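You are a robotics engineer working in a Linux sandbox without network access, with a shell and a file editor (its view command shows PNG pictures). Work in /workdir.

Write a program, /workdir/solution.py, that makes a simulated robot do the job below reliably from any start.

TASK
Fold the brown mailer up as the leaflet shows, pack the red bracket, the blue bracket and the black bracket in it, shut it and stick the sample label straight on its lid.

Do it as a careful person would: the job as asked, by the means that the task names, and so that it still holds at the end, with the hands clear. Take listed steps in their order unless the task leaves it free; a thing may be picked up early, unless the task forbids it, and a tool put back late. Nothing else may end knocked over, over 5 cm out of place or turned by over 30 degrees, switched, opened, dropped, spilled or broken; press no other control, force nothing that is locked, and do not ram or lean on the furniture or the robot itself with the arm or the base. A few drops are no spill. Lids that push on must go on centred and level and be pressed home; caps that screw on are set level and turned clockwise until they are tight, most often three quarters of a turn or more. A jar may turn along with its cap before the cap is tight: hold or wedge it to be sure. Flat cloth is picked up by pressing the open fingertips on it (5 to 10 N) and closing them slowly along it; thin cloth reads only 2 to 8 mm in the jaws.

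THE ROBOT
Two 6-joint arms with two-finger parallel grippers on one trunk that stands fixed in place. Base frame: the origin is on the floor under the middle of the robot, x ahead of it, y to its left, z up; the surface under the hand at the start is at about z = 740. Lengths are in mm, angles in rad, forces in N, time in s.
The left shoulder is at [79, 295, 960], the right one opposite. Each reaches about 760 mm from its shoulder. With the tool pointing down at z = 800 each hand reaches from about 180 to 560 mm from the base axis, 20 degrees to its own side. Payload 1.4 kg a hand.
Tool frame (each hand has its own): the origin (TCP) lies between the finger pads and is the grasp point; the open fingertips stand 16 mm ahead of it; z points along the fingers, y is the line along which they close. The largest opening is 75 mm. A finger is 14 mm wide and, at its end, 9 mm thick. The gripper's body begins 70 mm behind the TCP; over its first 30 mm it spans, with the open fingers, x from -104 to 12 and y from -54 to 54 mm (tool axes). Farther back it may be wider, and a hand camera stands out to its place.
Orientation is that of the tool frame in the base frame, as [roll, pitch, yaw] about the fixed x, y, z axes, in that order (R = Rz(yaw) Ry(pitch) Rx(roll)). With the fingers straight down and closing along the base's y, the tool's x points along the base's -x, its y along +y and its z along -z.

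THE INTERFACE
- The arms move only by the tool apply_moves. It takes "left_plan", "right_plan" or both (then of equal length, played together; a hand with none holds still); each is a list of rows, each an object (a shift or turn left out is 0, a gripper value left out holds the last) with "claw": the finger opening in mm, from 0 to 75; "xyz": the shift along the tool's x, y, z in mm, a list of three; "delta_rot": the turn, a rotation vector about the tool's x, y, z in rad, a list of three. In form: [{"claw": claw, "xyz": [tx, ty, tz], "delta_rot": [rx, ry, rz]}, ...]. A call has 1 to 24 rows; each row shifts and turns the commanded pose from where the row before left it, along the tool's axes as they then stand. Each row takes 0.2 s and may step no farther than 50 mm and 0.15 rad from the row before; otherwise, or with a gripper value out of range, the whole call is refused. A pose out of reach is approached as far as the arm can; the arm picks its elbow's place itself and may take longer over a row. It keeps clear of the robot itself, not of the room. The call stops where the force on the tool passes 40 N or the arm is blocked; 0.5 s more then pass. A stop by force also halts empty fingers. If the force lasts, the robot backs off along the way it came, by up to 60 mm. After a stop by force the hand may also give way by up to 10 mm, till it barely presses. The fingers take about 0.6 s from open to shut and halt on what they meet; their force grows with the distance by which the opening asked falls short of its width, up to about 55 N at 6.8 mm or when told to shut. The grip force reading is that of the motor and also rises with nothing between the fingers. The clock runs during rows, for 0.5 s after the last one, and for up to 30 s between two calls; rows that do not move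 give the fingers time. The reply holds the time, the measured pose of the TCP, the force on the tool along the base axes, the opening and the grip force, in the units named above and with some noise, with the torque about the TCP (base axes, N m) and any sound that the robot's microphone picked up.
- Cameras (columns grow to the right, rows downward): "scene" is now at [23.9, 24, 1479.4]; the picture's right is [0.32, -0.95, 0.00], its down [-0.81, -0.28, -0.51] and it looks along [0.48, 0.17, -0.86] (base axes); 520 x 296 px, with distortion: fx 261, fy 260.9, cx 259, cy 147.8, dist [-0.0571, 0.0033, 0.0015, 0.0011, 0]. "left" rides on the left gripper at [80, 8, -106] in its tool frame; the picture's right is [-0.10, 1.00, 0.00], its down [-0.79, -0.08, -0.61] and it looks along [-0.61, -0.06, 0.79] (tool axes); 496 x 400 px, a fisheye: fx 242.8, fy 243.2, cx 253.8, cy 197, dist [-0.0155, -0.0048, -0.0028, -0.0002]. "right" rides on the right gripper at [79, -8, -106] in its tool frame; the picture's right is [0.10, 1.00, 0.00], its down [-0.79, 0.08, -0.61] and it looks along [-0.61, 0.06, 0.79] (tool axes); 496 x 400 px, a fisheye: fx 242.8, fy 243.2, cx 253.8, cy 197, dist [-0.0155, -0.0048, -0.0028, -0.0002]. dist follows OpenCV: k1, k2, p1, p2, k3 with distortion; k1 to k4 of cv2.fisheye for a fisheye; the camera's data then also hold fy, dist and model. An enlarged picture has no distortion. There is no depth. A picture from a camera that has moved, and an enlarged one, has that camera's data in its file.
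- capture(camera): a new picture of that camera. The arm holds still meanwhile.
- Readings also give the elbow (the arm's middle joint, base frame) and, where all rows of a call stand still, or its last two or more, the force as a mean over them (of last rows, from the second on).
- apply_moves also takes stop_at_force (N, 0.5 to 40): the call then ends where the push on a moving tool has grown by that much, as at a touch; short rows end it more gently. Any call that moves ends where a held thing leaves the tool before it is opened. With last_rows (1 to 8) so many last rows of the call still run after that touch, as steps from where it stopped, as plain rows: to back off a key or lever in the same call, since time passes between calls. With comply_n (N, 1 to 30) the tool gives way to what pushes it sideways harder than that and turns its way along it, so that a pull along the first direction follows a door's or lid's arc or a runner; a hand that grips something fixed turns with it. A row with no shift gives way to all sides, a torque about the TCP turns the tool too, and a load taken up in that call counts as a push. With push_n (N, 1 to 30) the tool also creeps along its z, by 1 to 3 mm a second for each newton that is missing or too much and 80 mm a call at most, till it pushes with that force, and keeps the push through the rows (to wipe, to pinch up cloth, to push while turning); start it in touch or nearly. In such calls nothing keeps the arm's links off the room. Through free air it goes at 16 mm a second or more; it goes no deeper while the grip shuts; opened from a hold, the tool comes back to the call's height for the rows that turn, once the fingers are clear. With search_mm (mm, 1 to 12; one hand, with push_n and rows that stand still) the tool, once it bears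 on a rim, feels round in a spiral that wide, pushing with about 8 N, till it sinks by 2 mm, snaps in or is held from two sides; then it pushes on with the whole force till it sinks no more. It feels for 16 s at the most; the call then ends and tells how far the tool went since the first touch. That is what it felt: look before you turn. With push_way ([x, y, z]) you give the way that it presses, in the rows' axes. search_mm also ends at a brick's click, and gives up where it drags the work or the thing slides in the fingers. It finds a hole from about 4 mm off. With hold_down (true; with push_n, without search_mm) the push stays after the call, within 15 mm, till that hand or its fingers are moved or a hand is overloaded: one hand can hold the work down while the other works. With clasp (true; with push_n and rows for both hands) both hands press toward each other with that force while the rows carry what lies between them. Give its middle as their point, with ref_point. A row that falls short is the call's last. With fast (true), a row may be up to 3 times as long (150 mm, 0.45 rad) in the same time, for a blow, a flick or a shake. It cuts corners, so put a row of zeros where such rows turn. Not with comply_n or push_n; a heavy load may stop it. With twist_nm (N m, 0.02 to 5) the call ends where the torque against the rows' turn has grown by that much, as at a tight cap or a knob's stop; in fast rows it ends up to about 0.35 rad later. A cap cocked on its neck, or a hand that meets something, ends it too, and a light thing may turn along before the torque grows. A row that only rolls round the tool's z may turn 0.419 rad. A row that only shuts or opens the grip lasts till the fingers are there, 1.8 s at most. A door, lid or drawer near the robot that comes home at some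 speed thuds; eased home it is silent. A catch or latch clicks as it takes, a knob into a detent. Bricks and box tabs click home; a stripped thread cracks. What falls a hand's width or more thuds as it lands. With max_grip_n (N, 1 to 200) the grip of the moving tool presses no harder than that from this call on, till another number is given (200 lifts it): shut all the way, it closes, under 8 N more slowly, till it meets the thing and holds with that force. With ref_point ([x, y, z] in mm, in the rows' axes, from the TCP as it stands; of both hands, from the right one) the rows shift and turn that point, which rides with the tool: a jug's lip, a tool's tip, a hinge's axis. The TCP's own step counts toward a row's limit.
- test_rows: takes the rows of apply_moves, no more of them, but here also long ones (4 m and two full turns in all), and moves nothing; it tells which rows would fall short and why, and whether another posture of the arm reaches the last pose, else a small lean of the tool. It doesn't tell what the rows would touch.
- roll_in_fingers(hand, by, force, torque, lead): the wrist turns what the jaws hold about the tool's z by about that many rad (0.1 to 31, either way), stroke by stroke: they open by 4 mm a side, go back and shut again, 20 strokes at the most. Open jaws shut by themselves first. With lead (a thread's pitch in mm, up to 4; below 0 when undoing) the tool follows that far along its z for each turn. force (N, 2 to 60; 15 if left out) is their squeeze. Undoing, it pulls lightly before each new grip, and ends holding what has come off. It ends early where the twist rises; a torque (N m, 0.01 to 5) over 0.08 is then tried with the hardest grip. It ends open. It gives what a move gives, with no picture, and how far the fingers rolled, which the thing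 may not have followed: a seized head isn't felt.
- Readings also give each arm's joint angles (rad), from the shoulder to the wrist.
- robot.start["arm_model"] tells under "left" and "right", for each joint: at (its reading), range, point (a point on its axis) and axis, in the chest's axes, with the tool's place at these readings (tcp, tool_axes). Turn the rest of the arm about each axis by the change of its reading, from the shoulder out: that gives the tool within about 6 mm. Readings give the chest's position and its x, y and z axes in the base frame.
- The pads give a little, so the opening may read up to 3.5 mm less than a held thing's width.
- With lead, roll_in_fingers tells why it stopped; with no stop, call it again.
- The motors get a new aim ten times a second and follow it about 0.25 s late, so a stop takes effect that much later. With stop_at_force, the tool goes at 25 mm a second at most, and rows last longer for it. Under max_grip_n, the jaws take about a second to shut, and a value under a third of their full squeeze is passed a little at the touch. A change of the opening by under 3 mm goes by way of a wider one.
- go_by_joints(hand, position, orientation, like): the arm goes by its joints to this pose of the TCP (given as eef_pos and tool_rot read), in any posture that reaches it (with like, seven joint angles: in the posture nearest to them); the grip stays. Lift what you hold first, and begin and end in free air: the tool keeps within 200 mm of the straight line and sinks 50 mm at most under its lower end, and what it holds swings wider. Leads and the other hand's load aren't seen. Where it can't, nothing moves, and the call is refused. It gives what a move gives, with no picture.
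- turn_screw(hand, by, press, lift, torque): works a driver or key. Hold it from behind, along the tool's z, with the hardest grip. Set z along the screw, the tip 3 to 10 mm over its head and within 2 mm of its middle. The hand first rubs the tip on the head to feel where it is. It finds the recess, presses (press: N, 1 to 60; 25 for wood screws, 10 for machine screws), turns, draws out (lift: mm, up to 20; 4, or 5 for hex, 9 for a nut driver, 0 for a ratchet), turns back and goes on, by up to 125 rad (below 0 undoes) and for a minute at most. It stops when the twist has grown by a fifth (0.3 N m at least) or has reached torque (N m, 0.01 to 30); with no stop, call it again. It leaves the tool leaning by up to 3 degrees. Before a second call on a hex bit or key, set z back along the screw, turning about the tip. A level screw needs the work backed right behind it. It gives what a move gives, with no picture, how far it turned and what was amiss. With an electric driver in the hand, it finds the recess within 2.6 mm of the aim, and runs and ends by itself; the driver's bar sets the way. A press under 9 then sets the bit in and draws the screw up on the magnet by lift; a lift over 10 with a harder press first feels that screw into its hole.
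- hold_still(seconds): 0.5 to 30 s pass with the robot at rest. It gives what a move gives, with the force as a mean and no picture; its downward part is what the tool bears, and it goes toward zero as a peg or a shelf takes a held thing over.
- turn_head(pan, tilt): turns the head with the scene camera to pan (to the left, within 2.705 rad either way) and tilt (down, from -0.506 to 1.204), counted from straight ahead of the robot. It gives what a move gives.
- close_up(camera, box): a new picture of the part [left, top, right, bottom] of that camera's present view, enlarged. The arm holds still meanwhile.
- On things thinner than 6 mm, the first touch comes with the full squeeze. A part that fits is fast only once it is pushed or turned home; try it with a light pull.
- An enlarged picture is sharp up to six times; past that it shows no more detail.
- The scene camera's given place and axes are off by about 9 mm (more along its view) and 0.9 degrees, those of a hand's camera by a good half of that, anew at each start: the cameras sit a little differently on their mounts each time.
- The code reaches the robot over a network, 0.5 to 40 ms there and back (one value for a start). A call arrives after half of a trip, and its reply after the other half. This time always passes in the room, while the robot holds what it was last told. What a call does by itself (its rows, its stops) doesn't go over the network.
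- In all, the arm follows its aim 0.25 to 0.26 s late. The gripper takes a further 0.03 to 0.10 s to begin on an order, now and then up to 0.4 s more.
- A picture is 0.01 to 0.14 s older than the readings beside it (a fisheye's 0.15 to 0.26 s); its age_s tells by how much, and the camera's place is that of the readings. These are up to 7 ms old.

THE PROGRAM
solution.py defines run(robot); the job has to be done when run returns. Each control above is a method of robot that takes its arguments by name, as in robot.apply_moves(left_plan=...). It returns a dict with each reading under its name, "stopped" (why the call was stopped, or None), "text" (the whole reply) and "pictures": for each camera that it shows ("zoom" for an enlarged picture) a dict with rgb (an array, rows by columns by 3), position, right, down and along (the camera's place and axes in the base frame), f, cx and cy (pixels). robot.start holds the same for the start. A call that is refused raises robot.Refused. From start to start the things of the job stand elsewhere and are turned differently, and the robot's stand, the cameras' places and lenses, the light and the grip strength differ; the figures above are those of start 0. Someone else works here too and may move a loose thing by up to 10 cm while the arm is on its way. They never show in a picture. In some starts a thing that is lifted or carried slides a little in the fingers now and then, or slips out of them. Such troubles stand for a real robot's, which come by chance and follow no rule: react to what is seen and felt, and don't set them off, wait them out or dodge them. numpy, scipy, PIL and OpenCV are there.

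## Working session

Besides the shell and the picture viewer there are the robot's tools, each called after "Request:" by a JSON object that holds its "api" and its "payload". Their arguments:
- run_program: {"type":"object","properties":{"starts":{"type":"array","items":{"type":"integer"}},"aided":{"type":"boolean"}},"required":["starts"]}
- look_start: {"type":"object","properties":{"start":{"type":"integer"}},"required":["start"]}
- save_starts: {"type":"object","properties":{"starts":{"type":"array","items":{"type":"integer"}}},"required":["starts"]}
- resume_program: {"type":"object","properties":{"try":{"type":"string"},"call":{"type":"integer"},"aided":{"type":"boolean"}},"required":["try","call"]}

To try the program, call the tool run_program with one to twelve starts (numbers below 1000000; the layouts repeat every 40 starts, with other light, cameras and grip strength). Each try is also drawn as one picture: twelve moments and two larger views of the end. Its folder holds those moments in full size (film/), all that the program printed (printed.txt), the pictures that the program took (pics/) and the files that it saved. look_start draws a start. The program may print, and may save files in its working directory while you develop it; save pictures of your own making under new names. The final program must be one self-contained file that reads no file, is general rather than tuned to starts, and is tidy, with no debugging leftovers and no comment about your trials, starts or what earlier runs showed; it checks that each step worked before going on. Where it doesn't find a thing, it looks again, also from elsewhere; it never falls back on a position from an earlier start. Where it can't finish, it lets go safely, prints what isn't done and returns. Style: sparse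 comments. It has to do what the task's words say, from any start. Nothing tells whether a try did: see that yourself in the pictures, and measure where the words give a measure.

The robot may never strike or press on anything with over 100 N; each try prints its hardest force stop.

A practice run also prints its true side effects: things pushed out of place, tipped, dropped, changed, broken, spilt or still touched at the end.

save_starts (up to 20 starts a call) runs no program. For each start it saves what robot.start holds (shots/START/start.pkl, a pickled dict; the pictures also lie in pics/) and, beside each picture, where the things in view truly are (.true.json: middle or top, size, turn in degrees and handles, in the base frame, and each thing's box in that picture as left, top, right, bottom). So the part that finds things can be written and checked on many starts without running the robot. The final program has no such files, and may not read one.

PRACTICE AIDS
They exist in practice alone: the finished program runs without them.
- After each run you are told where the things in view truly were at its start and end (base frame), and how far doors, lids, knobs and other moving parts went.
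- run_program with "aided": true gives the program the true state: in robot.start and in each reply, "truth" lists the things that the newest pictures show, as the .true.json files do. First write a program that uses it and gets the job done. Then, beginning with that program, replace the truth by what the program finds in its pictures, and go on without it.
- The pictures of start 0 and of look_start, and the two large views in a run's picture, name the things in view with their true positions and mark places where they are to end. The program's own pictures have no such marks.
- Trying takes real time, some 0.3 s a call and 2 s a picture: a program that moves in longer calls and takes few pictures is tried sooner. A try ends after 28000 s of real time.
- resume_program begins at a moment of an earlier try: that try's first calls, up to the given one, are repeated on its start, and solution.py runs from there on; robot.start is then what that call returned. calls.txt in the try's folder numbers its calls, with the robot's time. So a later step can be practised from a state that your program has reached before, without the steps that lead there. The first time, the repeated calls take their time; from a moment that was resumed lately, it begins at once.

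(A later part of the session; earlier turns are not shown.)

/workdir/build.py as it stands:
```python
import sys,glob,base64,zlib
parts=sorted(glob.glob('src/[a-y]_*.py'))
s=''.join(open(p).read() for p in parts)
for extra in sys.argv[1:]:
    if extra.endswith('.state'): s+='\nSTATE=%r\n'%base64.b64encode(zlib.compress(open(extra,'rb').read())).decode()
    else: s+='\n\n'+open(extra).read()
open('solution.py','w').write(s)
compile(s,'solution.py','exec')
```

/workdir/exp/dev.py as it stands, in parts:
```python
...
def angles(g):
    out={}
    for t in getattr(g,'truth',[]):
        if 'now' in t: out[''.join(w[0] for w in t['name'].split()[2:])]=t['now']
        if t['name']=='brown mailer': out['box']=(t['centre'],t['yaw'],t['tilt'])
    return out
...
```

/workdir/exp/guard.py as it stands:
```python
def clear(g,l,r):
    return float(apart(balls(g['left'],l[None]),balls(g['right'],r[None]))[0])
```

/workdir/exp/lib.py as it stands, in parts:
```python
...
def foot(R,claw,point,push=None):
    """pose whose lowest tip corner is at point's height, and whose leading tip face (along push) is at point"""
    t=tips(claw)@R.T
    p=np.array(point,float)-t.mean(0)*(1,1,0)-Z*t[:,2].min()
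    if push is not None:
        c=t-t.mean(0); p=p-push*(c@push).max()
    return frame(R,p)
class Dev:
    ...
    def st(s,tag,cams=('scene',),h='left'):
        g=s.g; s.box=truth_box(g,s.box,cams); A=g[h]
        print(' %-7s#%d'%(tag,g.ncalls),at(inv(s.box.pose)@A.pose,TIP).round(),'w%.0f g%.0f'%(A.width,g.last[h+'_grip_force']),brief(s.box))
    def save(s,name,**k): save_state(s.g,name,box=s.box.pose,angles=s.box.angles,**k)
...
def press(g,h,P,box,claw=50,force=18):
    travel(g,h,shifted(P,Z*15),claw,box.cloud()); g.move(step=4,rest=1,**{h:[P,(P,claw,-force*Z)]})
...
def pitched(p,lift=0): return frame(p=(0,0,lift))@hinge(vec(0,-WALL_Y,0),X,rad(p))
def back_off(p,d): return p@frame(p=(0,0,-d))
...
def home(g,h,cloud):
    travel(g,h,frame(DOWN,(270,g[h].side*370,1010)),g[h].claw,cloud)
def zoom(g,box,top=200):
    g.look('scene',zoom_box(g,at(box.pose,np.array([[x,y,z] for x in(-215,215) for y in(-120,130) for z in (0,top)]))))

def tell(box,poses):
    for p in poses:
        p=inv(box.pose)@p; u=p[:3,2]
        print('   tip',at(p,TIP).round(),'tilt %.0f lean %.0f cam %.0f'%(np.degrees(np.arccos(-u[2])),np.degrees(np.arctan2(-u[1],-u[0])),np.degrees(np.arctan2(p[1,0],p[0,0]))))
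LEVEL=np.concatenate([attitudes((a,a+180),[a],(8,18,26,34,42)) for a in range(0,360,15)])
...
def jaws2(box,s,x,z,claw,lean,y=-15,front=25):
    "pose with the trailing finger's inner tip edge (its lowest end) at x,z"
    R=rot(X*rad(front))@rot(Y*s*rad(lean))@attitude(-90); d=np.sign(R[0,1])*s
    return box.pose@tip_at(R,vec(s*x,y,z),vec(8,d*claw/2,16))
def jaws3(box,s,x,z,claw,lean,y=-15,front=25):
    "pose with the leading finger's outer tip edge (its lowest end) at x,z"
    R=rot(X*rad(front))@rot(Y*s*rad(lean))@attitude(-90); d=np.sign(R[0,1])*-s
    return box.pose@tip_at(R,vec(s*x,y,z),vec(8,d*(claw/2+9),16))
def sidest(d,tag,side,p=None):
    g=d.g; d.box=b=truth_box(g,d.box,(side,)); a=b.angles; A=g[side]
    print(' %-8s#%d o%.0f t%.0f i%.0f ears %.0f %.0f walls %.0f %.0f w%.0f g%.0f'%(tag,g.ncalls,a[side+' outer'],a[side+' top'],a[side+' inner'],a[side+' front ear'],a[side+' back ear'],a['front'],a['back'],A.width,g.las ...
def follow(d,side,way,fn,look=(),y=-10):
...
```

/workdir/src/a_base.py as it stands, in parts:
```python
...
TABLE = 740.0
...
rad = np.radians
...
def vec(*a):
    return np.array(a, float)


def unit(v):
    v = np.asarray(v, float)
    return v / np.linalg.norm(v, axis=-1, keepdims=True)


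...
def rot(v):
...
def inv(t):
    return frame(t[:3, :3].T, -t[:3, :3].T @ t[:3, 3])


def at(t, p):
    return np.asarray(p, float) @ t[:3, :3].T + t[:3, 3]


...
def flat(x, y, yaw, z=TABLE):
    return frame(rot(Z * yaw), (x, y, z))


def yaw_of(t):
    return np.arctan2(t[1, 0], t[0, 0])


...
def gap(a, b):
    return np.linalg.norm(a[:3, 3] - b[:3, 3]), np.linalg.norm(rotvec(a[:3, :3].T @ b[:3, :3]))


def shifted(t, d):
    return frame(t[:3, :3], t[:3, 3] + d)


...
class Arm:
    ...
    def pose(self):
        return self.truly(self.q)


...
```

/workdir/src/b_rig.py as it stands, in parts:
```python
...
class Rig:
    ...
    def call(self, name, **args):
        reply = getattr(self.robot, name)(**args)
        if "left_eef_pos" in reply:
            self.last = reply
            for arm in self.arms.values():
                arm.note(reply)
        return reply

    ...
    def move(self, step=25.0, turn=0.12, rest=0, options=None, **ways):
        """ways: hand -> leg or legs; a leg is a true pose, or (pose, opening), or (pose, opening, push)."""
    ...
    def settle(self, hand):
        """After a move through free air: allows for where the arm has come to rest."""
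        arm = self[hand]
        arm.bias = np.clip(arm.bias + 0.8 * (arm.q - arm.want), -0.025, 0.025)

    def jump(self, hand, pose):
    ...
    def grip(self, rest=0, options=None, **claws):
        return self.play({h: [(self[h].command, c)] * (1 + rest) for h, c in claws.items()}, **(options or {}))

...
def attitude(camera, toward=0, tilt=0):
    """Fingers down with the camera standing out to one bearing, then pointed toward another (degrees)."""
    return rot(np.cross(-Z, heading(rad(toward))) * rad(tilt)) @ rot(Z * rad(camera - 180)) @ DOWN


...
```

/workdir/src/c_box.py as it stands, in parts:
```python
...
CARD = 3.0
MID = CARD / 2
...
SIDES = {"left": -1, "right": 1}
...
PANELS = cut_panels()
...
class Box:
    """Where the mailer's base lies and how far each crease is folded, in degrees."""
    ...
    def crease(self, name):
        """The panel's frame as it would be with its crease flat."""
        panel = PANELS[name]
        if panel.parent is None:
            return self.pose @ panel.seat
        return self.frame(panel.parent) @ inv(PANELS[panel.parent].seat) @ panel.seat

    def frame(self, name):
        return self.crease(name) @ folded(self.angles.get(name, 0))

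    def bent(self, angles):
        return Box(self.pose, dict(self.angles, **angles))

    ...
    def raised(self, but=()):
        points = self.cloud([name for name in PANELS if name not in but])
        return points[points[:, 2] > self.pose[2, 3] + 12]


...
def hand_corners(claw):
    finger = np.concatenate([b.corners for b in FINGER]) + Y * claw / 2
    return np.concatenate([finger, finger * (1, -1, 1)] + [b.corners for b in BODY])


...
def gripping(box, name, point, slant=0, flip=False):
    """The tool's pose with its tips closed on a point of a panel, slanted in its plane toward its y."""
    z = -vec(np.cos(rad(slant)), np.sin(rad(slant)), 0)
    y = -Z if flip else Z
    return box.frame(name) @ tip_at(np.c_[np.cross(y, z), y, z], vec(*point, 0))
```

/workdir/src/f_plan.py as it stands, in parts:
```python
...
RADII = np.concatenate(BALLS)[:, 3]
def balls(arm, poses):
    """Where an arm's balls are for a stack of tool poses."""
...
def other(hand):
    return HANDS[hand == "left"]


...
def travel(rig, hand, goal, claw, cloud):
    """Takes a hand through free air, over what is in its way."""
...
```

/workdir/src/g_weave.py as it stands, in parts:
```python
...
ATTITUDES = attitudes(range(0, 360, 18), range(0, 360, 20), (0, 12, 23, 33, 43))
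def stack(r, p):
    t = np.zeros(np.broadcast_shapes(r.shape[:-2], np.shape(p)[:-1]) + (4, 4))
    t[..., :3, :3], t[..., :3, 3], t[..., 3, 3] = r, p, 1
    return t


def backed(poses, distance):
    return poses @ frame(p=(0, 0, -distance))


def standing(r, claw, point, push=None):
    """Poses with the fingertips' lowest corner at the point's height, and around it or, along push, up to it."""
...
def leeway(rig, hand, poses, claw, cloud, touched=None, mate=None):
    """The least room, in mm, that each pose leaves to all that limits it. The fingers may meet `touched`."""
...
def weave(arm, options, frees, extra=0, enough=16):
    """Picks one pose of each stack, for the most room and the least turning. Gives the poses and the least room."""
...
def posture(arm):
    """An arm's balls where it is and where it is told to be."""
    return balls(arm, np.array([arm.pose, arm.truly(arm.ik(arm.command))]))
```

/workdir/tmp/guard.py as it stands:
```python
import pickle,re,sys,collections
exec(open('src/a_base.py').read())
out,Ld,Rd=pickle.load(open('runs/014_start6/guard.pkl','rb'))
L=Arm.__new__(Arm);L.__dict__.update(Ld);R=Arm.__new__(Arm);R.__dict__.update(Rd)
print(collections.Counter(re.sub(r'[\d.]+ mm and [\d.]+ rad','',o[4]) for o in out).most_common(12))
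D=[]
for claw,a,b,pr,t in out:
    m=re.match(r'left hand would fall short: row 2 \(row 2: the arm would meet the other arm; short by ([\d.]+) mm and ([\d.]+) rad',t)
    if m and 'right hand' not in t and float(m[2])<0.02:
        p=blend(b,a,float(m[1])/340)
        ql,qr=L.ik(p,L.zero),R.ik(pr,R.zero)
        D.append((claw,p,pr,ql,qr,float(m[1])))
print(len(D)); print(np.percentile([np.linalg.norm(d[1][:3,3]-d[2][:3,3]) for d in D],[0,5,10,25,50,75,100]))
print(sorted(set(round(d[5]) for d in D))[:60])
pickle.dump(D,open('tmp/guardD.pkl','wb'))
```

View /workdir/tmp/lay0.png

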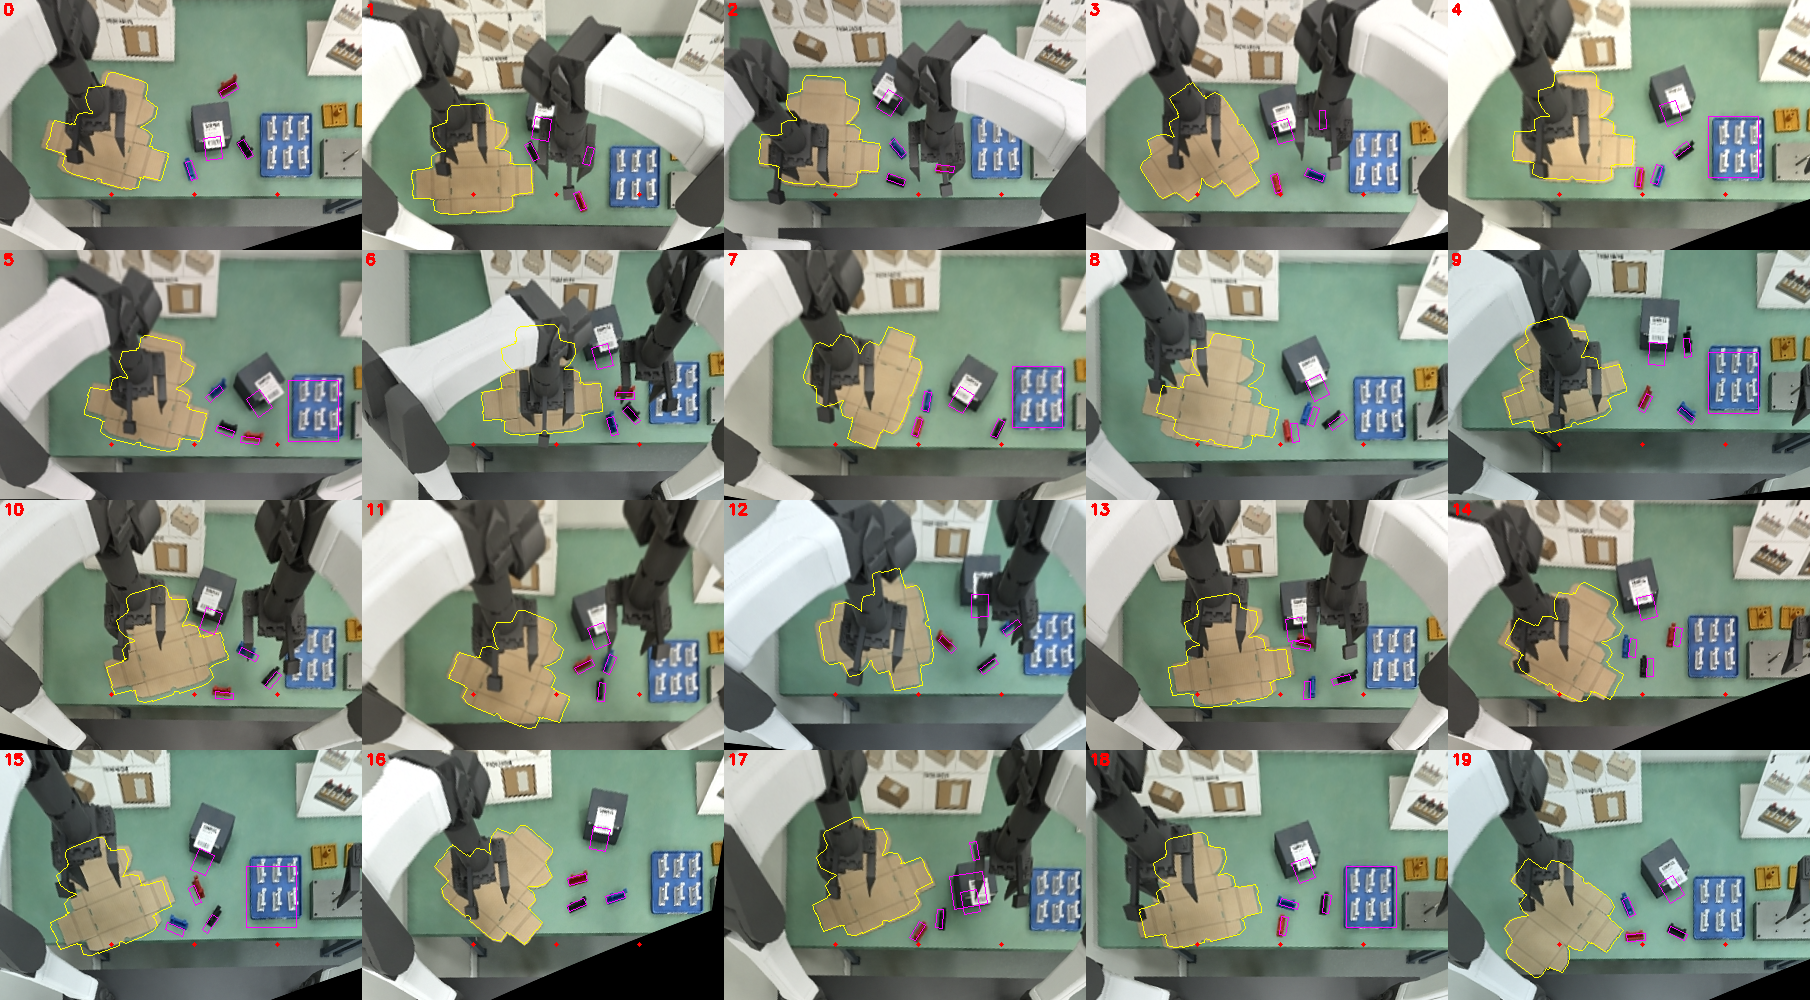

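```bash
cd /workdir && cat >> exp/lib.py <<'EOF'
def held(box,side,o,phi,slant=20,y=-5):
    s=SIDES[side]; b=box.bent({side+' outer':o,side+' top':phi-o-3,side+' inner':3})
    opts=[gripping(b,side+' inner',(30,y*s),-slant*s,f) for f in (0,1)]
    return min(opts,key=lambda p:p[:3,0]@box.pose[:3,1])
EOF
cat > exp/e36.py <<'EOF'
def run(robot):
    d=Dev(robot); g=d.g; side='right'; s=SIDES[side]; A=g[side]; box=d.box; inward=-s*box.pose[:3,0]
    way=[(223,0,0,0,15,0,3),(213,0,0,0,15,4,3),(211,16,0,0,15,4.5,0),(205,31,0,0,15,4.5,0),(194,44,0,0,15,4,0),(178,52,0,0,15,2.5,0),(160,54,0,0,15,1.5,0),(142,48,0,0,15,1.5,0)]
    travel(g,side,shifted(jaws3(box,s,*way[0][:4],-10,15),Z*20),0,box.raised())
    follow(d,side,way,jaws3,(5,7))
    g.call('hold_still',seconds=5)
    g.move(step=10,**{side:[(jaws3(box,s,175,52,0,0,-10,15),0,0*Z),jaws3(box,s,210,50,0,0,-10,15),jaws3(box,s,215,90,0,10,-10,15)]}); sidest(d,'free',side)
    d.save('curl')
    G=held(box,side,3,62)
    g.move(step=15,**{side:[(backed(G,50),45),G]},rest=1); g.grip(rest=1,**{side:0}); sidest(d,'grip',side)
    for o,phi in ((20,64),(40,68),(60,74),(72,80)):
        G=held(box,side,o,phi,30)
        g.move(step=5,turn=0.07,rest=1,**{side:(G,0,2*(Z*np.cos(rad(o))+inward*np.sin(rad(o))))}); sidest(d,'lift',side,G)
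    g.call('hold_still',seconds=6)
    G=held(box,side,40,66,30)
    g.move(step=8,**{side:(G,0,0*Z)}); g.grip(**{side:40}); g.move(**{side:backed(A.aim,45)}); sidest(d,'free',side); d.save('raised')
    way=[(215,36,50,42,12,0,0),(185,28,50,42,12,0,0),(150,28,50,42,12,1,0),(130,33,50,42,12,1,0),(112,40,50,42,15,1,0),(96,44,50,42,18,2,0),(96,44,50,30,22,2,0),(96,44,52,18,28,2,1),(96,44,54,6,30,2,2),(96,32,50,3,30,2,3),(96,20,40,3,30,2,2),(96,12,28,3,30,2,1),(96,10,18,0,30,1,1)]
    g.move(step=15,**{side:[(shifted(jaws2(box,s,*way[0][:4],0,12),Z*50),50)]})
    follow(d,side,way,jaws2,range(2,20),0)
    d.save('hooked')
    follow(d,side,[(96,10,12,0,30,0,1)],jaws2,(0,),0)
    g.grip(rest=2,**{side:4}); sidest(d,'clamp',side)
    follow(d,side,[(100,14,30,0,30,0,0)],jaws2,(0,),0); d.save('side')
EOF
python3 build.py exp/dev.py runs/063_start6/ears.state exp/guard.py exp/lib.py exp/e36.py
```

```text
(no output)
```

Request:
{"api": "resume_program", "payload": {"try": "063_start6", "call": 304, "aided": true}}

```text
start 6: the program ran to its end; ended at 457 s after 61 calls; force stops 0; side effects: sample box is still touched; sample box right side is still touched; sample box right inner is still touched; sample box left side is still touched; picture: runs/074_start6/film.png
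truly, at the start (base frame, mm): brown mailer middle [451.0, 53.0, 741.0], turned -86.0 degrees; red bracket middle [473.0, -246.0, 758.0], turned -1.0 degrees; brown mailer inside top [455.0, 53.0, 743.0], turned -86.0 degrees; blue bracket middle [364.0, -201.0, 758.0], turned 106.0 degrees; black bracket middle [401.0, -269.0, 758.0], turned -48.0 degrees; sample label middle [614.0, -165.0, 815.0], turned -74.0 degrees; brown mailer front wall middle [367.0, 46.0, 741.0], turned to 0.0 degrees (shut 90.0, open 0.0); brown mailer right front ear middle [376.0, -68.0, 741.0], turned to -0.0 degrees (shut 90.0, open 0.0); brown mailer right inner wall middle [466.0, -134.0, 741.0], turned to 0.0 degrees (shut 90.0, open 0.0); brown mailer left front ear middle [359.0, 161.0, 741.0], turned to -0.0 degrees (shut 90.0, open 0.0); pallet bracket middle [420.0, -373.0, 762.0], turned -93.0 degrees; brown mailer right wall top middle [463.0, -102.0, 741.0], turned to 0.0 degrees (shut 90.0, open 0.0); brown mailer right outer wall middle [461.0, -70.0, 741.0], turned to -0.0 degrees (shut 90.0, open 0.0); pallet bracket middle [420.0, -427.0, 762.0], turned -90.0 degrees; brown mailer left outer wall middle [442.0, 175.0, 741.0], turned to -0.0 degrees (shut 90.0, open 0.0); pallet bracket middle [520.0, -373.0, 762.0], turned -88.0 degrees
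truly, at the end (base frame, mm): brown mailer middle [434.0, 174.0, 741.0], turned -111.0 degrees; red bracket middle [473.0, -246.0, 758.0], turned -1.0 degrees; brown mailer inside top [438.0, 172.0, 743.0], turned -111.0 degrees; blue bracket middle [364.0, -201.0, 758.0], turned 106.0 degrees; black bracket middle [401.0, -269.0, 758.0], turned -48.0 degrees; sample label middle [614.0, -165.0, 815.0], turned -74.0 degrees; brown mailer right inner wall middle [408.0, 108.0, 785.0], turned to 107.6 degrees (shut 90.0, open 0.0); brown mailer right wall top middle [400.0, 88.0, 803.0], turned to 29.6 degrees (shut 90.0, open 0.0); brown mailer right outer wall middle [400.0, 87.0, 771.0], turned to 89.1 degrees (shut 90.0, open 0.0); brown mailer right front ear middle [363.0, 105.0, 775.0], turned to 89.2 degrees (shut 90.0, open 0.0); brown mailer right back ear middle [440.0, 75.0, 776.0], turned to 89.2 degrees (shut 90.0, open 0.0); brown mailer left outer wall middle [479.0, 288.0, 741.0], turned to 0.0 degrees (shut 90.0, open 0.0); brown mailer left front ear middle [416.0, 304.0, 768.0], turned to -0.8 degrees (shut 90.0, open 0.0); brown mailer left back ear middle [537.0, 257.0, 768.0], turned to -0.6 degrees (shut 90.0, open 0.0); brown mailer left wall top middle [491.0, 318.0, 742.0], turned to 0.8 degrees (shut 90.0, open 0.0); brown mailer front wall middle [374.0, 198.0, 769.0], turned to 72.8 degrees (shut 90.0, open 0.0)
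truly, parts that move: brown mailer front wall turns from 90 (shut) to 0 (open) degrees: 0 at the start, 0 to 77.3 on the way, 72.8 at the end; brown mailer right front ear turns from 90 (shut) to 0 (open) degrees: -0 at the start, -0 to 120.6 on the way, 89.2 at the end; brown mailer right inner wall turns from 90 (shut) to 0 (open) degrees: 0 at the start, -6.1 to 114.7 on the way, 107.6 at the end; brown mailer left front ear turns from 90 (shut) to 0 (open) degrees: -0 at the start, -0.8 to -0 on the way, -0.8 at the end; brown mailer right wall top turns from 90 (shut) to 0 (open) degrees: 0 at the start, 0 to 97 on the way, 29.6 at the end; brown mailer right outer wall turns from 90 (shut) to 0 (open) degrees: -0 at the start, -0 to 95.9 on the way, 89.1 at the end; brown mailer left outer wall turns from 90 (shut) to 0 (open) degrees: -0 at the start, -0 to 1.2 on the way, 0 at the end; brown mailer left back ear turns from 90 (shut) to 0 (open) degrees: -0.6 at the start, -0.6 to -0.6 on the way, -0.6 at the end
 178,52  #312 o7 t29 i15 ears 93 75 walls 77 74 w0 g42 [10. -1.  2.]
 142,48  #315 o0 t96 i11 ears 94 75 walls 77 74 w0 g42 [-6.  0.  6.]
 free    #318 o0 t55 i1 ears 94 75 walls 77 74 w0 g41 
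STATE curl call 318
 grip    #321 o1 t61 i1 ears 94 75 walls 77 74 w2 g54 
 lift    #323 o10 t56 i-1 ears 93 75 walls 77 74 w2 g54 [ 4. -8. -6.]
 lift    #325 o22 t49 i-2 ears 93 75 walls 77 74 w2 g54 [ 8. -8. -8.]
 lift    #327 o43 t38 i-5 ears 93 75 walls 77 74 w2 g54 [11. -7. -6.]
 lift    #329 o56 t32 i-6 ears 93 76 walls 77 74 w2 g54 [11. -6. -3.]
 free    #334 o27 t44 i-1 ears 93 76 walls 77 74 w40 g0 
STATE raised call 334
 150,28  #339 o49 t86 i5 ears 93 76 walls 77 74 w50 g0 [-5.  2.  7.]
 130,33  #341 o64 t86 i4 ears 93 79 walls 77 74 w50 g0 [-6.  1.  5.]
 112,40  #343 o70 t81 i4 ears 93 82 walls 77 74 w50 g0 [-1.  2.  3.]
 96,44   #345 o89 t64 i3 ears 94 97 walls 77 74 w50 g1 [-1.  1.  2.]
 96,44   #347 o93 t64 i8 ears 104 108 walls 77 74 w50 g0 [-5.  1.  6.]
 96,44   #349 o95 t62 i18 ears 115 111 walls 77 74 w51 g0 [-5. -0.  8.]
 96,44   #351 o96 t57 i35 ears 121 112 walls 76 74 w54 g1 [-7. -1.  7.]
 96,32   #353 o96 t50 i51 ears 119 112 walls 75 74 w51 g5 [-7. -3. 15.]
 96,20   #355 o96 t38 i69 ears 116 112 walls 75 74 w41 g8 [-7. -1. 27.]
 96,12   #357 o95 t21 i98 ears 106 105 walls 73 74 w30 g14 [-6. -0. 34.]
 96,10   #359 o91 t18 i115 ears 93 92 walls 72 74 w22 g33 [-5. -0. 35.]
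STATE hooked call 359
 96,10   #361 o91 t20 i114 ears 92 92 walls 72 74 w20 g46 [-6. -1. 36.]
 clamp   #363 o91 t21 i114 ears 92 92 walls 73 74 w20 g45 
 100,14  #365 o89 t30 i108 ears 89 89 walls 73 74 w33 g24 [-6.  1. 21.]
STATE side call 365
```

```bash
cd /workdir
cat > exp/e37.py <<'EOF'
def run(robot):
    d=Dev(robot); g=d.g; A=g['left']; d.st('start')
    H=d.box.crease('front')@frame(p=(0,-50,0)); out=np.degrees(yaw_of(H))
    R=rot(H[:3,1]*rad(15))@attitude(out-90,out+90,28); push=-H[:3,0]
    P=lambda x,z: foot(R,0,at(H,(x,0,z-MID)),push)
    g.move(left=[P(30,90),P(25,45)])
    for x,z,f,fz in((0,44,1,0),(-18,42,2,1),(-32,32,2,3),(-40,26,2,6),(-44,22,2,12),(-45,20,2,18),(-45,20,2,24)):
        g.move(step=5,left=(P(x,z),0,f*push-Z*fz),rest=3); d.st('%d,%d'%(x,z),['left']); print('      ',(A.force@H[:3,:3]).round(),((A.pose[:3,3]-A.aim[:3,3])@H[:3,:3]).round())
    g.call('hold_still',seconds=10); d.st('held',['left'])
    g.move(left=[(P(-40,30),0,0*Z),P(-20,45),P(20,50),P(30,120)]); d.st('free',['left','scene']); g.call('hold_still',seconds=30); d.st('later',['left']); d.save('front')
EOF
python3 build.py exp/dev.py runs/054_start6/front.state exp/guard.py exp/lib.py exp/e37.py
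```

```text
(no output)
```

Request:
{"api": "resume_program", "payload": {"try": "054_start6", "call": 216, "aided": true}}

```text
start 6: the program ran to its end; ended at 297 s after 23 calls; force stops 0; side effects: sample box is still touched; picture: runs/075_start6/film.png
truly, at the start (base frame, mm): brown mailer middle [451.0, 53.0, 741.0], turned -86.0 degrees; red bracket middle [473.0, -246.0, 758.0], turned -1.0 degrees; brown mailer inside top [455.0, 53.0, 743.0], turned -86.0 degrees; blue bracket middle [364.0, -201.0, 758.0], turned 106.0 degrees; black bracket middle [401.0, -269.0, 758.0], turned -48.0 degrees; sample label middle [614.0, -165.0, 815.0], turned -74.0 degrees; brown mailer front wall middle [367.0, 46.0, 741.0], turned to 0.0 degrees (shut 90.0, open 0.0); brown mailer right front ear middle [376.0, -68.0, 741.0], turned to -0.0 degrees (shut 90.0, open 0.0); brown mailer right inner wall middle [466.0, -134.0, 741.0], turned to 0.0 degrees (shut 90.0, open 0.0); brown mailer left front ear middle [359.0, 161.0, 741.0], turned to -0.0 degrees (shut 90.0, open 0.0); pallet bracket middle [420.0, -373.0, 762.0], turned -93.0 degrees; brown mailer right wall top middle [463.0, -102.0, 741.0], turned to 0.0 degrees (shut 90.0, open 0.0); brown mailer right outer wall middle [461.0, -70.0, 741.0], turned to -0.0 degrees (shut 90.0, open 0.0); pallet bracket middle [420.0, -427.0, 762.0], turned -90.0 degrees; brown mailer left outer wall middle [442.0, 175.0, 741.0], turned to -0.0 degrees (shut 90.0, open 0.0); pallet bracket middle [520.0, -373.0, 762.0], turned -88.0 degrees
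truly, at the end (base frame, mm): brown mailer middle [497.0, 52.0, 741.0], turned -88.0 degrees; red bracket middle [473.0, -246.0, 758.0], turned -1.0 degrees; brown mailer inside top [501.0, 52.0, 743.0], turned -88.0 degrees; blue bracket middle [364.0, -201.0, 758.0], turned 106.0 degrees; sample label middle [614.0, -165.0, 815.0], turned -74.0 degrees; brown mailer right outer wall middle [500.0, -70.0, 742.0], turned to 0.0 degrees (shut 90.0, open 0.0); brown mailer front wall middle [439.0, 50.0, 770.0], turned to 87.8 degrees (shut 90.0, open 0.0); brown mailer right back ear middle [584.0, -60.0, 742.0], turned to 0.1 degrees (shut 90.0, open 0.0); brown mailer right front ear middle [431.0, -62.0, 769.0], turned to -28.6 degrees (shut 90.0, open 0.0); brown mailer right wall top middle [501.0, -103.0, 742.0], turned to 0.1 degrees (shut 90.0, open 0.0); brown mailer back wall middle [583.0, 54.0, 741.0], turned to 0.0 degrees (shut 90.0, open 0.0); brown mailer right inner wall middle [502.0, -134.0, 742.0], turned to -0.1 degrees (shut 90.0, open 0.0); brown mailer left front ear middle [424.0, 162.0, 769.0], turned to -28.6 degrees (shut 90.0, open 0.0); brown mailer right lid wing middle [670.0, -46.0, 742.0], turned to 0.1 degrees (shut 90.0, open 0.0); brown mailer lid middle [666.0, 57.0, 741.0], turned to -0.0 degrees (shut 90.0, open 0.0); brown mailer left outer wall middle [493.0, 175.0, 742.0], turned to 0.0 degrees (shut 90.0, open 0.0)
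truly, parts that move: brown mailer front wall turns from 90 (shut) to 0 (open) degrees: 0 at the start, 0 to 149.2 on the way, 87.8 at the end; brown mailer right front ear turns from 90 (shut) to 0 (open) degrees: -0 at the start, -43.4 to -0 on the way, -28.6 at the end; brown mailer right inner wall turns from 90 (shut) to 0 (open) degrees: 0 at the start, -0.1 to 0 on the way, -0.1 at the end; brown mailer left front ear turns from 90 (shut) to 0 (open) degrees: -0 at the start, -43.4 to -0 on the way, -28.6 at the end; brown mailer right wall top turns from 90 (shut) to 0 (open) degrees: 0 at the start, 0 to 0.1 on the way, 0.1 at the end; brown mailer right outer wall turns from 90 (shut) to 0 (open) degrees: -0 at the start, -0 to -0 on the way, 0 at the end; brown mailer left outer wall turns from 90 (shut) to 0 (open) degrees: -0 at the start, -0 to 0.1 on the way, 0 at the end; brown mailer right back ear turns from 90 (shut) to 0 (open) degrees: 0.1 at the start, 0.1 to 0.2 on the way, 0.1 at the end
 start  #217 [-42. -77. 133.] w0 g42 (487 58 -88 t0) front=82
 0,44   #220 [-45. -66.  59.] w0 g42 (487 58 -88 t0) front=90
       [ 2. -1.  1.] [0. 5. 9.]
 -18,42 #222 [-45. -47.  57.] w0 g41 (487 58 -88 t0) front=108
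       [ 4. -1.  0.] [-0.  4.  9.]
 -32,32 #224 [-45. -30.  47.] w0 g42 (487 58 -88 t0) front=128
       [2. 0. 2.] [-3.  4.  9.]
 -40,26 #226 [-46. -23.  41.] w0 g42 (487 58 -88 t0) front=136 lfe=-3 rfe=-3
       [ 3. -0.  4.] [-2.  4.  9.]
 -44,22 #228 [-47. -20.  35.] w0 g41 (487 58 -88 t0) front=143 lfe=-17 rfe=-17
       [3. 1. 9.] [-2.  3.  7.]
 -45,20 #230 [-49. -20.  29.] w0 g41 (487 58 -88 t0) front=147 lfe=-28 rfe=-28
       [ 2.  1. 15.] [-1.  2.  3.]
  [231] stopped in row 5 (left hand): the arm was blocked (hand on something outside); the commanded pose is now the measured one ['stopped in row 5 (left hand): the arm was blocked (hand on something outside); the commanded pose is now the measured one']
 -45,20 #232 [-45. -16.  31.] w0 g42 (499 53 -88 t0) front=149 lfe=-43 rfe=-43
       [-1.  1.  0.] [0. 0. 0.]
 held   #234 [-45. -17.  31.] w0 g41 (499 53 -88 t0) front=149 lfe=-38 rfe=-38
 free   #237 [ -60. -115.  123.] w0 g42 (499 53 -88 t0) front=88 lfe=-29 rfe=-29
 later  #239 [ -59. -114.  124.] w0 g42 (499 53 -88 t0) front=88 lfe=-29 rfe=-29
STATE front call 239
```

```bash
cd /workdir
cat >> exp/lib.py <<'EOF'
def touching(r,claw,point,push):
    tips=vec(*[(x,s*(claw/2+y),16) for x in (-6,8) for y in (0,9) for s in (-1,1)])@r.swapaxes(-1,-2)
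    middle=tips.mean(-2)
    return stack(r,point-middle-push*((tips-middle[...,None,:])@push).max(-1)[...,None])
def chain(name):
    out=[name]
    for n,p in PANELS.items():
        if p.parent in out: out.append(n)
    return out
def plan_wall(g,h,box,name,mate,x,last=147):
    opts,frees,pushes=[],[],[]; a0=box.angles[name]; rest=box.raised(chain(name))
    for a in [a0,a0]+[a for a in (70,90,110,125,137) if a>a0+10]+[last]:
        b=box.bent({name:a}); F=b.frame(name); push=F[:3,2]; along=np.sign(F[:3,1]@box.pose[:3,0])
        p=at(F,(43,x*along,-MID))
        P=touching(ATTITUDES,0,p-push*(12 if not opts else 0),push); own=b.cloud(chain(name)); near=np.linalg.norm(own-p,axis=1)<35
        free=leeway(g,h,P,0,np.r_[rest,own[~near]+push*4],own[near],mate)
        if not opts: free=np.minimum(free,leeway(g,h,backed(P,50),0,rest,own,mate))
        opts.append(P); frees.append(free); pushes.append(push)
    poses,room=weave(g[h],opts,frees,(1+ATTITUDES[:,2,2])*4)
    return poses,pushes,room
def plan_pin2(g,h,box,states,spots,claw):
    s=SIDES[h]
    P=np.concatenate([box.pose@standing(LEVEL,claw,vec(s*x,y,CARD)) for x,y in spots])
    tip=at(inv(box.pose),(P@vec([1,claw/2+5,16,1],[1,-claw/2-5,16,1]).T).transpose(0,2,1)[...,:3])
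    P=P[(np.abs(tip[...,0]).max(1)<205)&(np.abs(tip[...,1]).max(1)<46)]
    cloud=np.concatenate([b.raised() for b in states])[::2]
    free=np.minimum(leeway(g,h,P,claw,cloud),leeway(g,h,backed(P,40),claw,cloud)); P,free=P[free>-5],free[free>-5]
    if not len(P): return None,-9
    away=(s*at(inv(box.pose),balls(g[h],P))[...,0]-RADII).min(1); x=s*at(inv(box.pose),P[:,:3,3])[:,0]
    k=np.argmax(np.minimum(free,12)*3+np.minimum(away,120)*0.5-x*0.3); return P[k],free[k]
def do_wall(d,h,name,x):
    g=d.g; poses,pushes,r=plan_wall(g,h,d.box,name,posture(g[other(h)]),x); print(name,r); tell(d.box,poses[1::2])
    travel(g,h,backed(poses[0],50),0,d.box.raised()); g.move(step=8,rest=1,**{h:poses[0]}); g.settle(h)
    for k,(p,u) in enumerate(zip(poses[1:],pushes[1:])):
        g.move(step=6,turn=0.07,rest=1,**{h:(p,0,u*min(0.5*k,2))})
    d.st('swept',(h,),h)
    g.move(rest=1,**{h:(p,0,unit(u-Z)*17)}); g.call('hold_still',seconds=8); d.st('held',(h,'scene'),h)
    g.move(step=8,**{h:[(p,0,0*Z)]+poses[-2:1:-1]+[poses[0],backed(poses[0],60)]}); d.st('free',(h,'scene'),h)
EOF
cat > exp/e38.py <<'EOF'
def run(robot):
    d=Dev(robot); g=d.g; g.jump('right',g['right'].aim); box=d.box
    states=[box.bent({n:a}) for n in ('back','front') for a in (90,110,130,147)]
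    Pn,f=plan_pin2(g,'right',box,states,[(x,y) for x in (130,150,170) for y in (-25,-10,5)],60); print(f); tell(box,[Pn]); press(g,'right',Pn,box,60,16); d.st('pinned')
    do_wall(d,'left','back',0); d.save('back')
    do_wall(d,'left','front',25); zoom(g,d.box); d.save('walls')
EOF
python3 build.py exp/dev.py runs/058_start6/walls.state exp/guard.py exp/lib.py exp/e38.py
```

```text
(no output)
```

Request:
{"api": "resume_program", "payload": {"try": "058_start6", "call": 261, "aided": true}}

```text
start 6: the program crashed; ended at 332 s after 4 calls; force stops 0; side effects: sample box right inner is still touched; picture: runs/076_start6/film.png
truly, at the start (base frame, mm): brown mailer middle [451.0, 53.0, 741.0], turned -86.0 degrees; red bracket middle [473.0, -246.0, 758.0], turned -1.0 degrees; brown mailer inside top [455.0, 53.0, 743.0], turned -86.0 degrees; blue bracket middle [364.0, -201.0, 758.0], turned 106.0 degrees; black bracket middle [401.0, -269.0, 758.0], turned -48.0 degrees; sample label middle [614.0, -165.0, 815.0], turned -74.0 degrees; brown mailer front wall middle [367.0, 46.0, 741.0], turned to 0.0 degrees (shut 90.0, open 0.0); brown mailer right front ear middle [376.0, -68.0, 741.0], turned to -0.0 degrees (shut 90.0, open 0.0); brown mailer right inner wall middle [466.0, -134.0, 741.0], turned to 0.0 degrees (shut 90.0, open 0.0); brown mailer left front ear middle [359.0, 161.0, 741.0], turned to -0.0 degrees (shut 90.0, open 0.0); pallet bracket middle [420.0, -373.0, 762.0], turned -93.0 degrees; brown mailer right wall top middle [463.0, -102.0, 741.0], turned to 0.0 degrees (shut 90.0, open 0.0); brown mailer right outer wall middle [461.0, -70.0, 741.0], turned to -0.0 degrees (shut 90.0, open 0.0); pallet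 bracket middle [420.0, -427.0, 762.0], turned -90.0 degrees; brown mailer left outer wall middle [442.0, 175.0, 741.0], turned to -0.0 degrees (shut 90.0, open 0.0); pallet bracket middle [520.0, -373.0, 762.0], turned -88.0 degrees
truly, at the end (base frame, mm): brown mailer middle [428.0, 171.0, 742.0], turned -115.0 degrees; red bracket middle [473.0, -246.0, 758.0], turned -1.0 degrees; brown mailer inside top [431.0, 170.0, 743.0], turned -115.0 degrees; blue bracket middle [364.0, -201.0, 758.0], turned 106.0 degrees; black bracket middle [401.0, -269.0, 758.0], turned -48.0 degrees; sample label middle [614.0, -165.0, 815.0], turned -74.0 degrees; brown mailer right inner wall middle [350.0, 2.0, 741.0], turned to 0.6 degrees (shut 90.0, open 0.0); brown mailer right wall top middle [363.0, 30.0, 741.0], turned to -0.5 degrees (shut 90.0, open 0.0); brown mailer right outer wall middle [377.0, 60.0, 741.0], turned to -0.0 degrees (shut 90.0, open 0.0); brown mailer right front ear middle [324.0, 92.0, 769.0], turned to -0.9 degrees (shut 90.0, open 0.0); brown mailer right back ear middle [438.0, 40.0, 768.0], turned to -1.3 degrees (shut 90.0, open 0.0); brown mailer right lid wing middle [461.0, 42.0, 852.0], turned to -0.5 degrees (shut 90.0, open 0.0); brown mailer front wall middle [372.0, 197.0, 770.0], turned to 81.2 degrees (shut 90.0, open 0.0); brown mailer back wall middle [485.0, 145.0, 770.0], turned to 76.1 degrees (shut 90.0, open 0.0); brown mailer lid middle [504.0, 137.0, 851.0], turned to 0.1 degrees (shut 90.0, open 0.0); brown mailer tuck flap middle [521.0, 129.0, 929.0], turned to 0.0 degrees (shut 90.0, open 0.0)
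truly, parts that move: brown mailer front wall turns from 90 (shut) to 0 (open) degrees: 0 at the start, 0 to 81.2 on the way, 81.2 at the end; brown mailer right front ear turns from 90 (shut) to 0 (open) degrees: -0 at the start, -0.9 to -0 on the way, -0.9 at the end; brown mailer right inner wall turns from 90 (shut) to 0 (open) degrees: 0 at the start, -0.1 to 0.6 on the way, 0.6 at the end; brown mailer left front ear turns from 90 (shut) to 0 (open) degrees: -0 at the start, -0.9 to -0 on the way, -0.9 at the end; brown mailer right wall top turns from 90 (shut) to 0 (open) degrees: 0 at the start, -0.5 to 0.1 on the way, -0.5 at the end; brown mailer right outer wall turns from 90 (shut) to 0 (open) degrees: -0 at the start, -0 to 0.8 on the way, -0 at the end; brown mailer left outer wall turns from 90 (shut) to 0 (open) degrees: -0 at the start, -0 to -0 on the way, -0 at the end; brown mailer left lid wing turns from 90 (shut) to 0 (open) degrees: 1.3 at the start, 1.3 to 1.3 on the way, 1.3 at the end
15.674652099609375
   tip [170. -10.   8.] tilt 42 lean -0 cam -0
 pinned #265 [-113. -233.  255.] w30 g0 (430 172 -115 t0) front=81 back=76
back -10.078141528876694
   tip [ 0. 79. 40.] tilt 12 lean 75 cam 151
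   tip [ 0. 51. 45.] tilt 12 lean 95 cam -173
   tip [ 0. 30. 36.] tilt 12 lean 95 cam -173
  r = _umath_linalg.det(a, signature=signature)
Traceback (most recent call last):
  File "solution.py", line 1182, in run
    do_wall(d,'left','back',0); d.save('back')
    ~~~~~~~^^^^^^^^^^^^^^^^^^^
  File "solution.py", line 1170, in do_wall
    travel(g,h,backed(poses[0],50),0,d.box.raised()); g.move(step=8,rest=1,**{h:poses[0]}); g.settle(h)
    ~~~~~~^^^^^^^^^^^^^^^^^^^^^^^^^^^^^^^^^^^^^^^^^^
  File "solution.py", line 878, in travel
    poses = between(arm, stations if up else stations[::3])
  File "solution.py", line 866, in between
    *np.divide(gap(arm.fk(a), arm.fk(b)), (step, 0.11)), 1)))
               ~~~^^^^^^^^^^^^^^^^^^^^^^
  File "solution.py", line 85, in gap
    return np.linalg.norm(a[:3, 3] - b[:3, 3]), np.linalg.norm(rotvec(a[:3, :3].T @ b[:3, :3]))
                                                               ~~~~~~^^^^^^^^^^^^^^^^^^^^^^^^^
  File "solution.py", line 41, in rotvec
    return Rotation.from_matrix(r).as_rotvec()
           ~~~~~~~~~~~~~~~~~~~~^^^
  File "scipy/spatial/transform/_rotation.pyx", line 1159, in scipy.spatial.transform._rotation.Rotation.from_matrix
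numpy.linalg.LinAlgError: SVD did not converge
```

```bash
cd /workdir && cat > exp/e39.py <<'EOF'
def run(robot):
    d=Dev(robot); g=d.g; L,R=g['left'],g['right']; B=d.e['B']
    def E(th,p,ear=0,B=B): return gripping(Box(B@pitched(p),{'back':th,'right back ear':ear}),'right back ear',(22,22),35)
    g.move(step=8,turn=0.06,right=[E(*k) for k in ((0,25),(30,25),(60,22),(90,15),(115,10),(128,8))],rest=1); d.st('128',h='right')
    for th,p,ear,f in ((135,5,-10,3),(142,2,-22,8),(148,0,-32,13),(152,0,-36,17)):
        P=E(th,p,ear); print('floor',(at(P,hand_corners(3))[:,2].min()-TABLE).round(),leeway(g,'right',P[None],3,np.zeros((0,3))).round())
        g.move(step=8,turn=0.06,right=(P,0,-f*Z),rest=2); d.st('%d'%th,h='right'); print(R.force,np.degrees(gap(P,R.pose)[1]).round())
    g.call('hold_still',seconds=8); d.st('held',h='right'); zoom(g,d.box)
    W=flat(430,170,rad(-105))
    g.move(step=8,turn=0.06,right=[(E(140,2,-25),0,0*Z),E(120,3,-20),E(100,3,-20),E(88,3,-20),E(88,3,-20,W),E(88,0,-20,W)],rest=1); d.st('back',h='right'); print('floor',at(R.aim,hand_corners(3))[:,2].min()-TABLE)
    g.grip(right=24,rest=1); g.move(right=back_off(R.aim,50)); home(g,'right',d.box.cloud()); d.st('free',h='right'); zoom(g,d.box); d.save('walls')
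EOF
python3 build.py exp/dev.py runs/057_start6/earheld.state exp/guard.py exp/lib.py exp/e39.py
```

```text
(no output)
```

Request:
{"api": "resume_program", "payload": {"try": "057_start6", "call": 242, "aided": true}}

```text
start 6: the program ran to its end; ended at 316 s after 22 calls; force stops 0; side effects: none; picture: runs/077_start6/film.png
truly, at the start (base frame, mm): brown mailer middle [451.0, 53.0, 741.0], turned -86.0 degrees; red bracket middle [473.0, -246.0, 758.0], turned -1.0 degrees; brown mailer inside top [455.0, 53.0, 743.0], turned -86.0 degrees; blue bracket middle [364.0, -201.0, 758.0], turned 106.0 degrees; black bracket middle [401.0, -269.0, 758.0], turned -48.0 degrees; sample label middle [614.0, -165.0, 815.0], turned -74.0 degrees; brown mailer front wall middle [367.0, 46.0, 741.0], turned to 0.0 degrees (shut 90.0, open 0.0); brown mailer right front ear middle [376.0, -68.0, 741.0], turned to -0.0 degrees (shut 90.0, open 0.0); brown mailer right inner wall middle [466.0, -134.0, 741.0], turned to 0.0 degrees (shut 90.0, open 0.0); brown mailer left front ear middle [359.0, 161.0, 741.0], turned to -0.0 degrees (shut 90.0, open 0.0); pallet bracket middle [420.0, -373.0, 762.0], turned -93.0 degrees; brown mailer right wall top middle [463.0, -102.0, 741.0], turned to 0.0 degrees (shut 90.0, open 0.0); brown mailer right outer wall middle [461.0, -70.0, 741.0], turned to -0.0 degrees (shut 90.0, open 0.0); pallet bracket middle [420.0, -427.0, 762.0], turned -90.0 degrees; brown mailer left outer wall middle [442.0, 175.0, 741.0], turned to -0.0 degrees (shut 90.0, open 0.0); pallet bracket middle [520.0, -373.0, 762.0], turned -88.0 degrees
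truly, at the end (base frame, mm): brown mailer middle [414.0, 166.0, 741.0], turned -98.0 degrees; red bracket middle [473.0, -246.0, 758.0], turned -1.0 degrees; brown mailer inside top [417.0, 165.0, 743.0], turned -98.0 degrees; blue bracket middle [364.0, -201.0, 758.0], turned 106.0 degrees; black bracket middle [401.0, -269.0, 758.0], turned -48.0 degrees; sample label middle [614.0, -165.0, 815.0], turned -74.0 degrees; brown mailer left front ear middle [370.0, 289.0, 769.0], turned to -0.9 degrees (shut 90.0, open 0.0); pallet bracket middle [420.0, -373.0, 762.0], turned -93.0 degrees; brown mailer left lid wing middle [500.0, 258.0, 854.0], turned to 1.3 degrees (shut 90.0, open 0.0); pallet bracket middle [420.0, -427.0, 762.0], turned -90.0 degrees; brown mailer left inner wall middle [441.0, 351.0, 743.0], turned to 1.0 degrees (shut 90.0, open 0.0); brown mailer left wall top middle [436.0, 319.0, 742.0], turned to 0.9 degrees (shut 90.0, open 0.0); brown mailer front wall middle [353.0, 175.0, 770.0], turned to 81.0 degrees (shut 90.0, open 0.0); pallet bracket middle [420.0, -481.0, 762.0], turned -87.0 degrees; brown mailer left outer wall middle [431.0, 287.0, 742.0], turned to 0.4 degrees (shut 90.0, open 0.0); brown mailer tuck flap middle [497.0, 154.0, 933.0], turned to 0.0 degrees (shut 90.0, open 0.0)
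truly, parts that move: brown mailer front wall turns from 90 (shut) to 0 (open) degrees: 0 at the start, 0 to 81.3 on the way, 81 at the end; brown mailer right front ear turns from 90 (shut) to 0 (open) degrees: -0 at the start, -0.9 to -0 on the way, -0.9 at the end; brown mailer right inner wall turns from 90 (shut) to 0 (open) degrees: 0 at the start, -0.1 to 0 on the way, -0.1 at the end; brown mailer left front ear turns from 90 (shut) to 0 (open) degrees: -0 at the start, -0.9 to -0 on the way, -0.9 at the end; brown mailer right wall top turns from 90 (shut) to 0 (open) degrees: 0 at the start, 0 to 0.1 on the way, 0 at the end; brown mailer right outer wall turns from 90 (shut) to 0 (open) degrees: -0 at the start, -0.4 to 0.9 on the way, 0.5 at the end; brown mailer left outer wall turns from 90 (shut) to 0 (open) degrees: -0 at the start, -0 to 0.4 on the way, 0.4 at the end; brown mailer right back ear turns from 90 (shut) to 0 (open) degrees: 10.9 at the start, -28.6 to 10.9 on the way, -11.3 at the end
 128    #245 [114.  20.  53.] w1 g54 (458 206 -123 t9) front=81 back=125 rbe=2
floor 31.0 [31.]
 135    #247 [113.  24.  37.] w1 g54 (456 203 -125 t0) front=81 back=137 rbe=-10 rw=-5
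[ 0.1  1.5 -0.7] 2.0
floor 29.0 [45.]
 142    #249 [113.  23.  35.] w1 g54 (458 208 -124 t0) front=81 back=142 rbe=-19 rw=-13
[0.7 1.5 4.2] 3.0
floor 27.0 [52.]
 148    #251 [113.  20.  31.] w2 g54 (459 209 -124 t0) front=81 back=146 rbe=-28 rw=-22
[-3.  -3.6 10.9] 2.0
floor 26.0 [53.]
  [252] stopped in row 4 (right hand): the arm was blocked; the commanded pose is now the measured one ['stopped in row 4 (right hand): the arm was blocked; the commanded pose is now the measured one']
 152    #253 [111.  18.  48.] w1 g54 (465 219 -122 t7) front=81 back=142 rbe=-28 rw=-22
[-0.5 -1.4 -1.2] 7.0
 held   #255 [110.  17.  47.] w1 g54 (464 218 -122 t6) front=81 back=143 rbe=-29 rw=-22
 back   #259 [114.  60.  48.] w1 g54 (417 168 -97 t0) front=81 back=88 rbe=-14 rw=-10
floor 27.073373843084823
  [262] None ['right hand out of reach, approached as far as the arm can: row 17 (row 17: joint 4 at its end (1 is at the shoulder); short by 4.0 mm and 0.017 rad)']
 free   #263 [547. -61. 273.] w24 g0 (416 167 -98 t0) front=81 back=88 rbe=-14 rw=-10
STATE walls call 264
```

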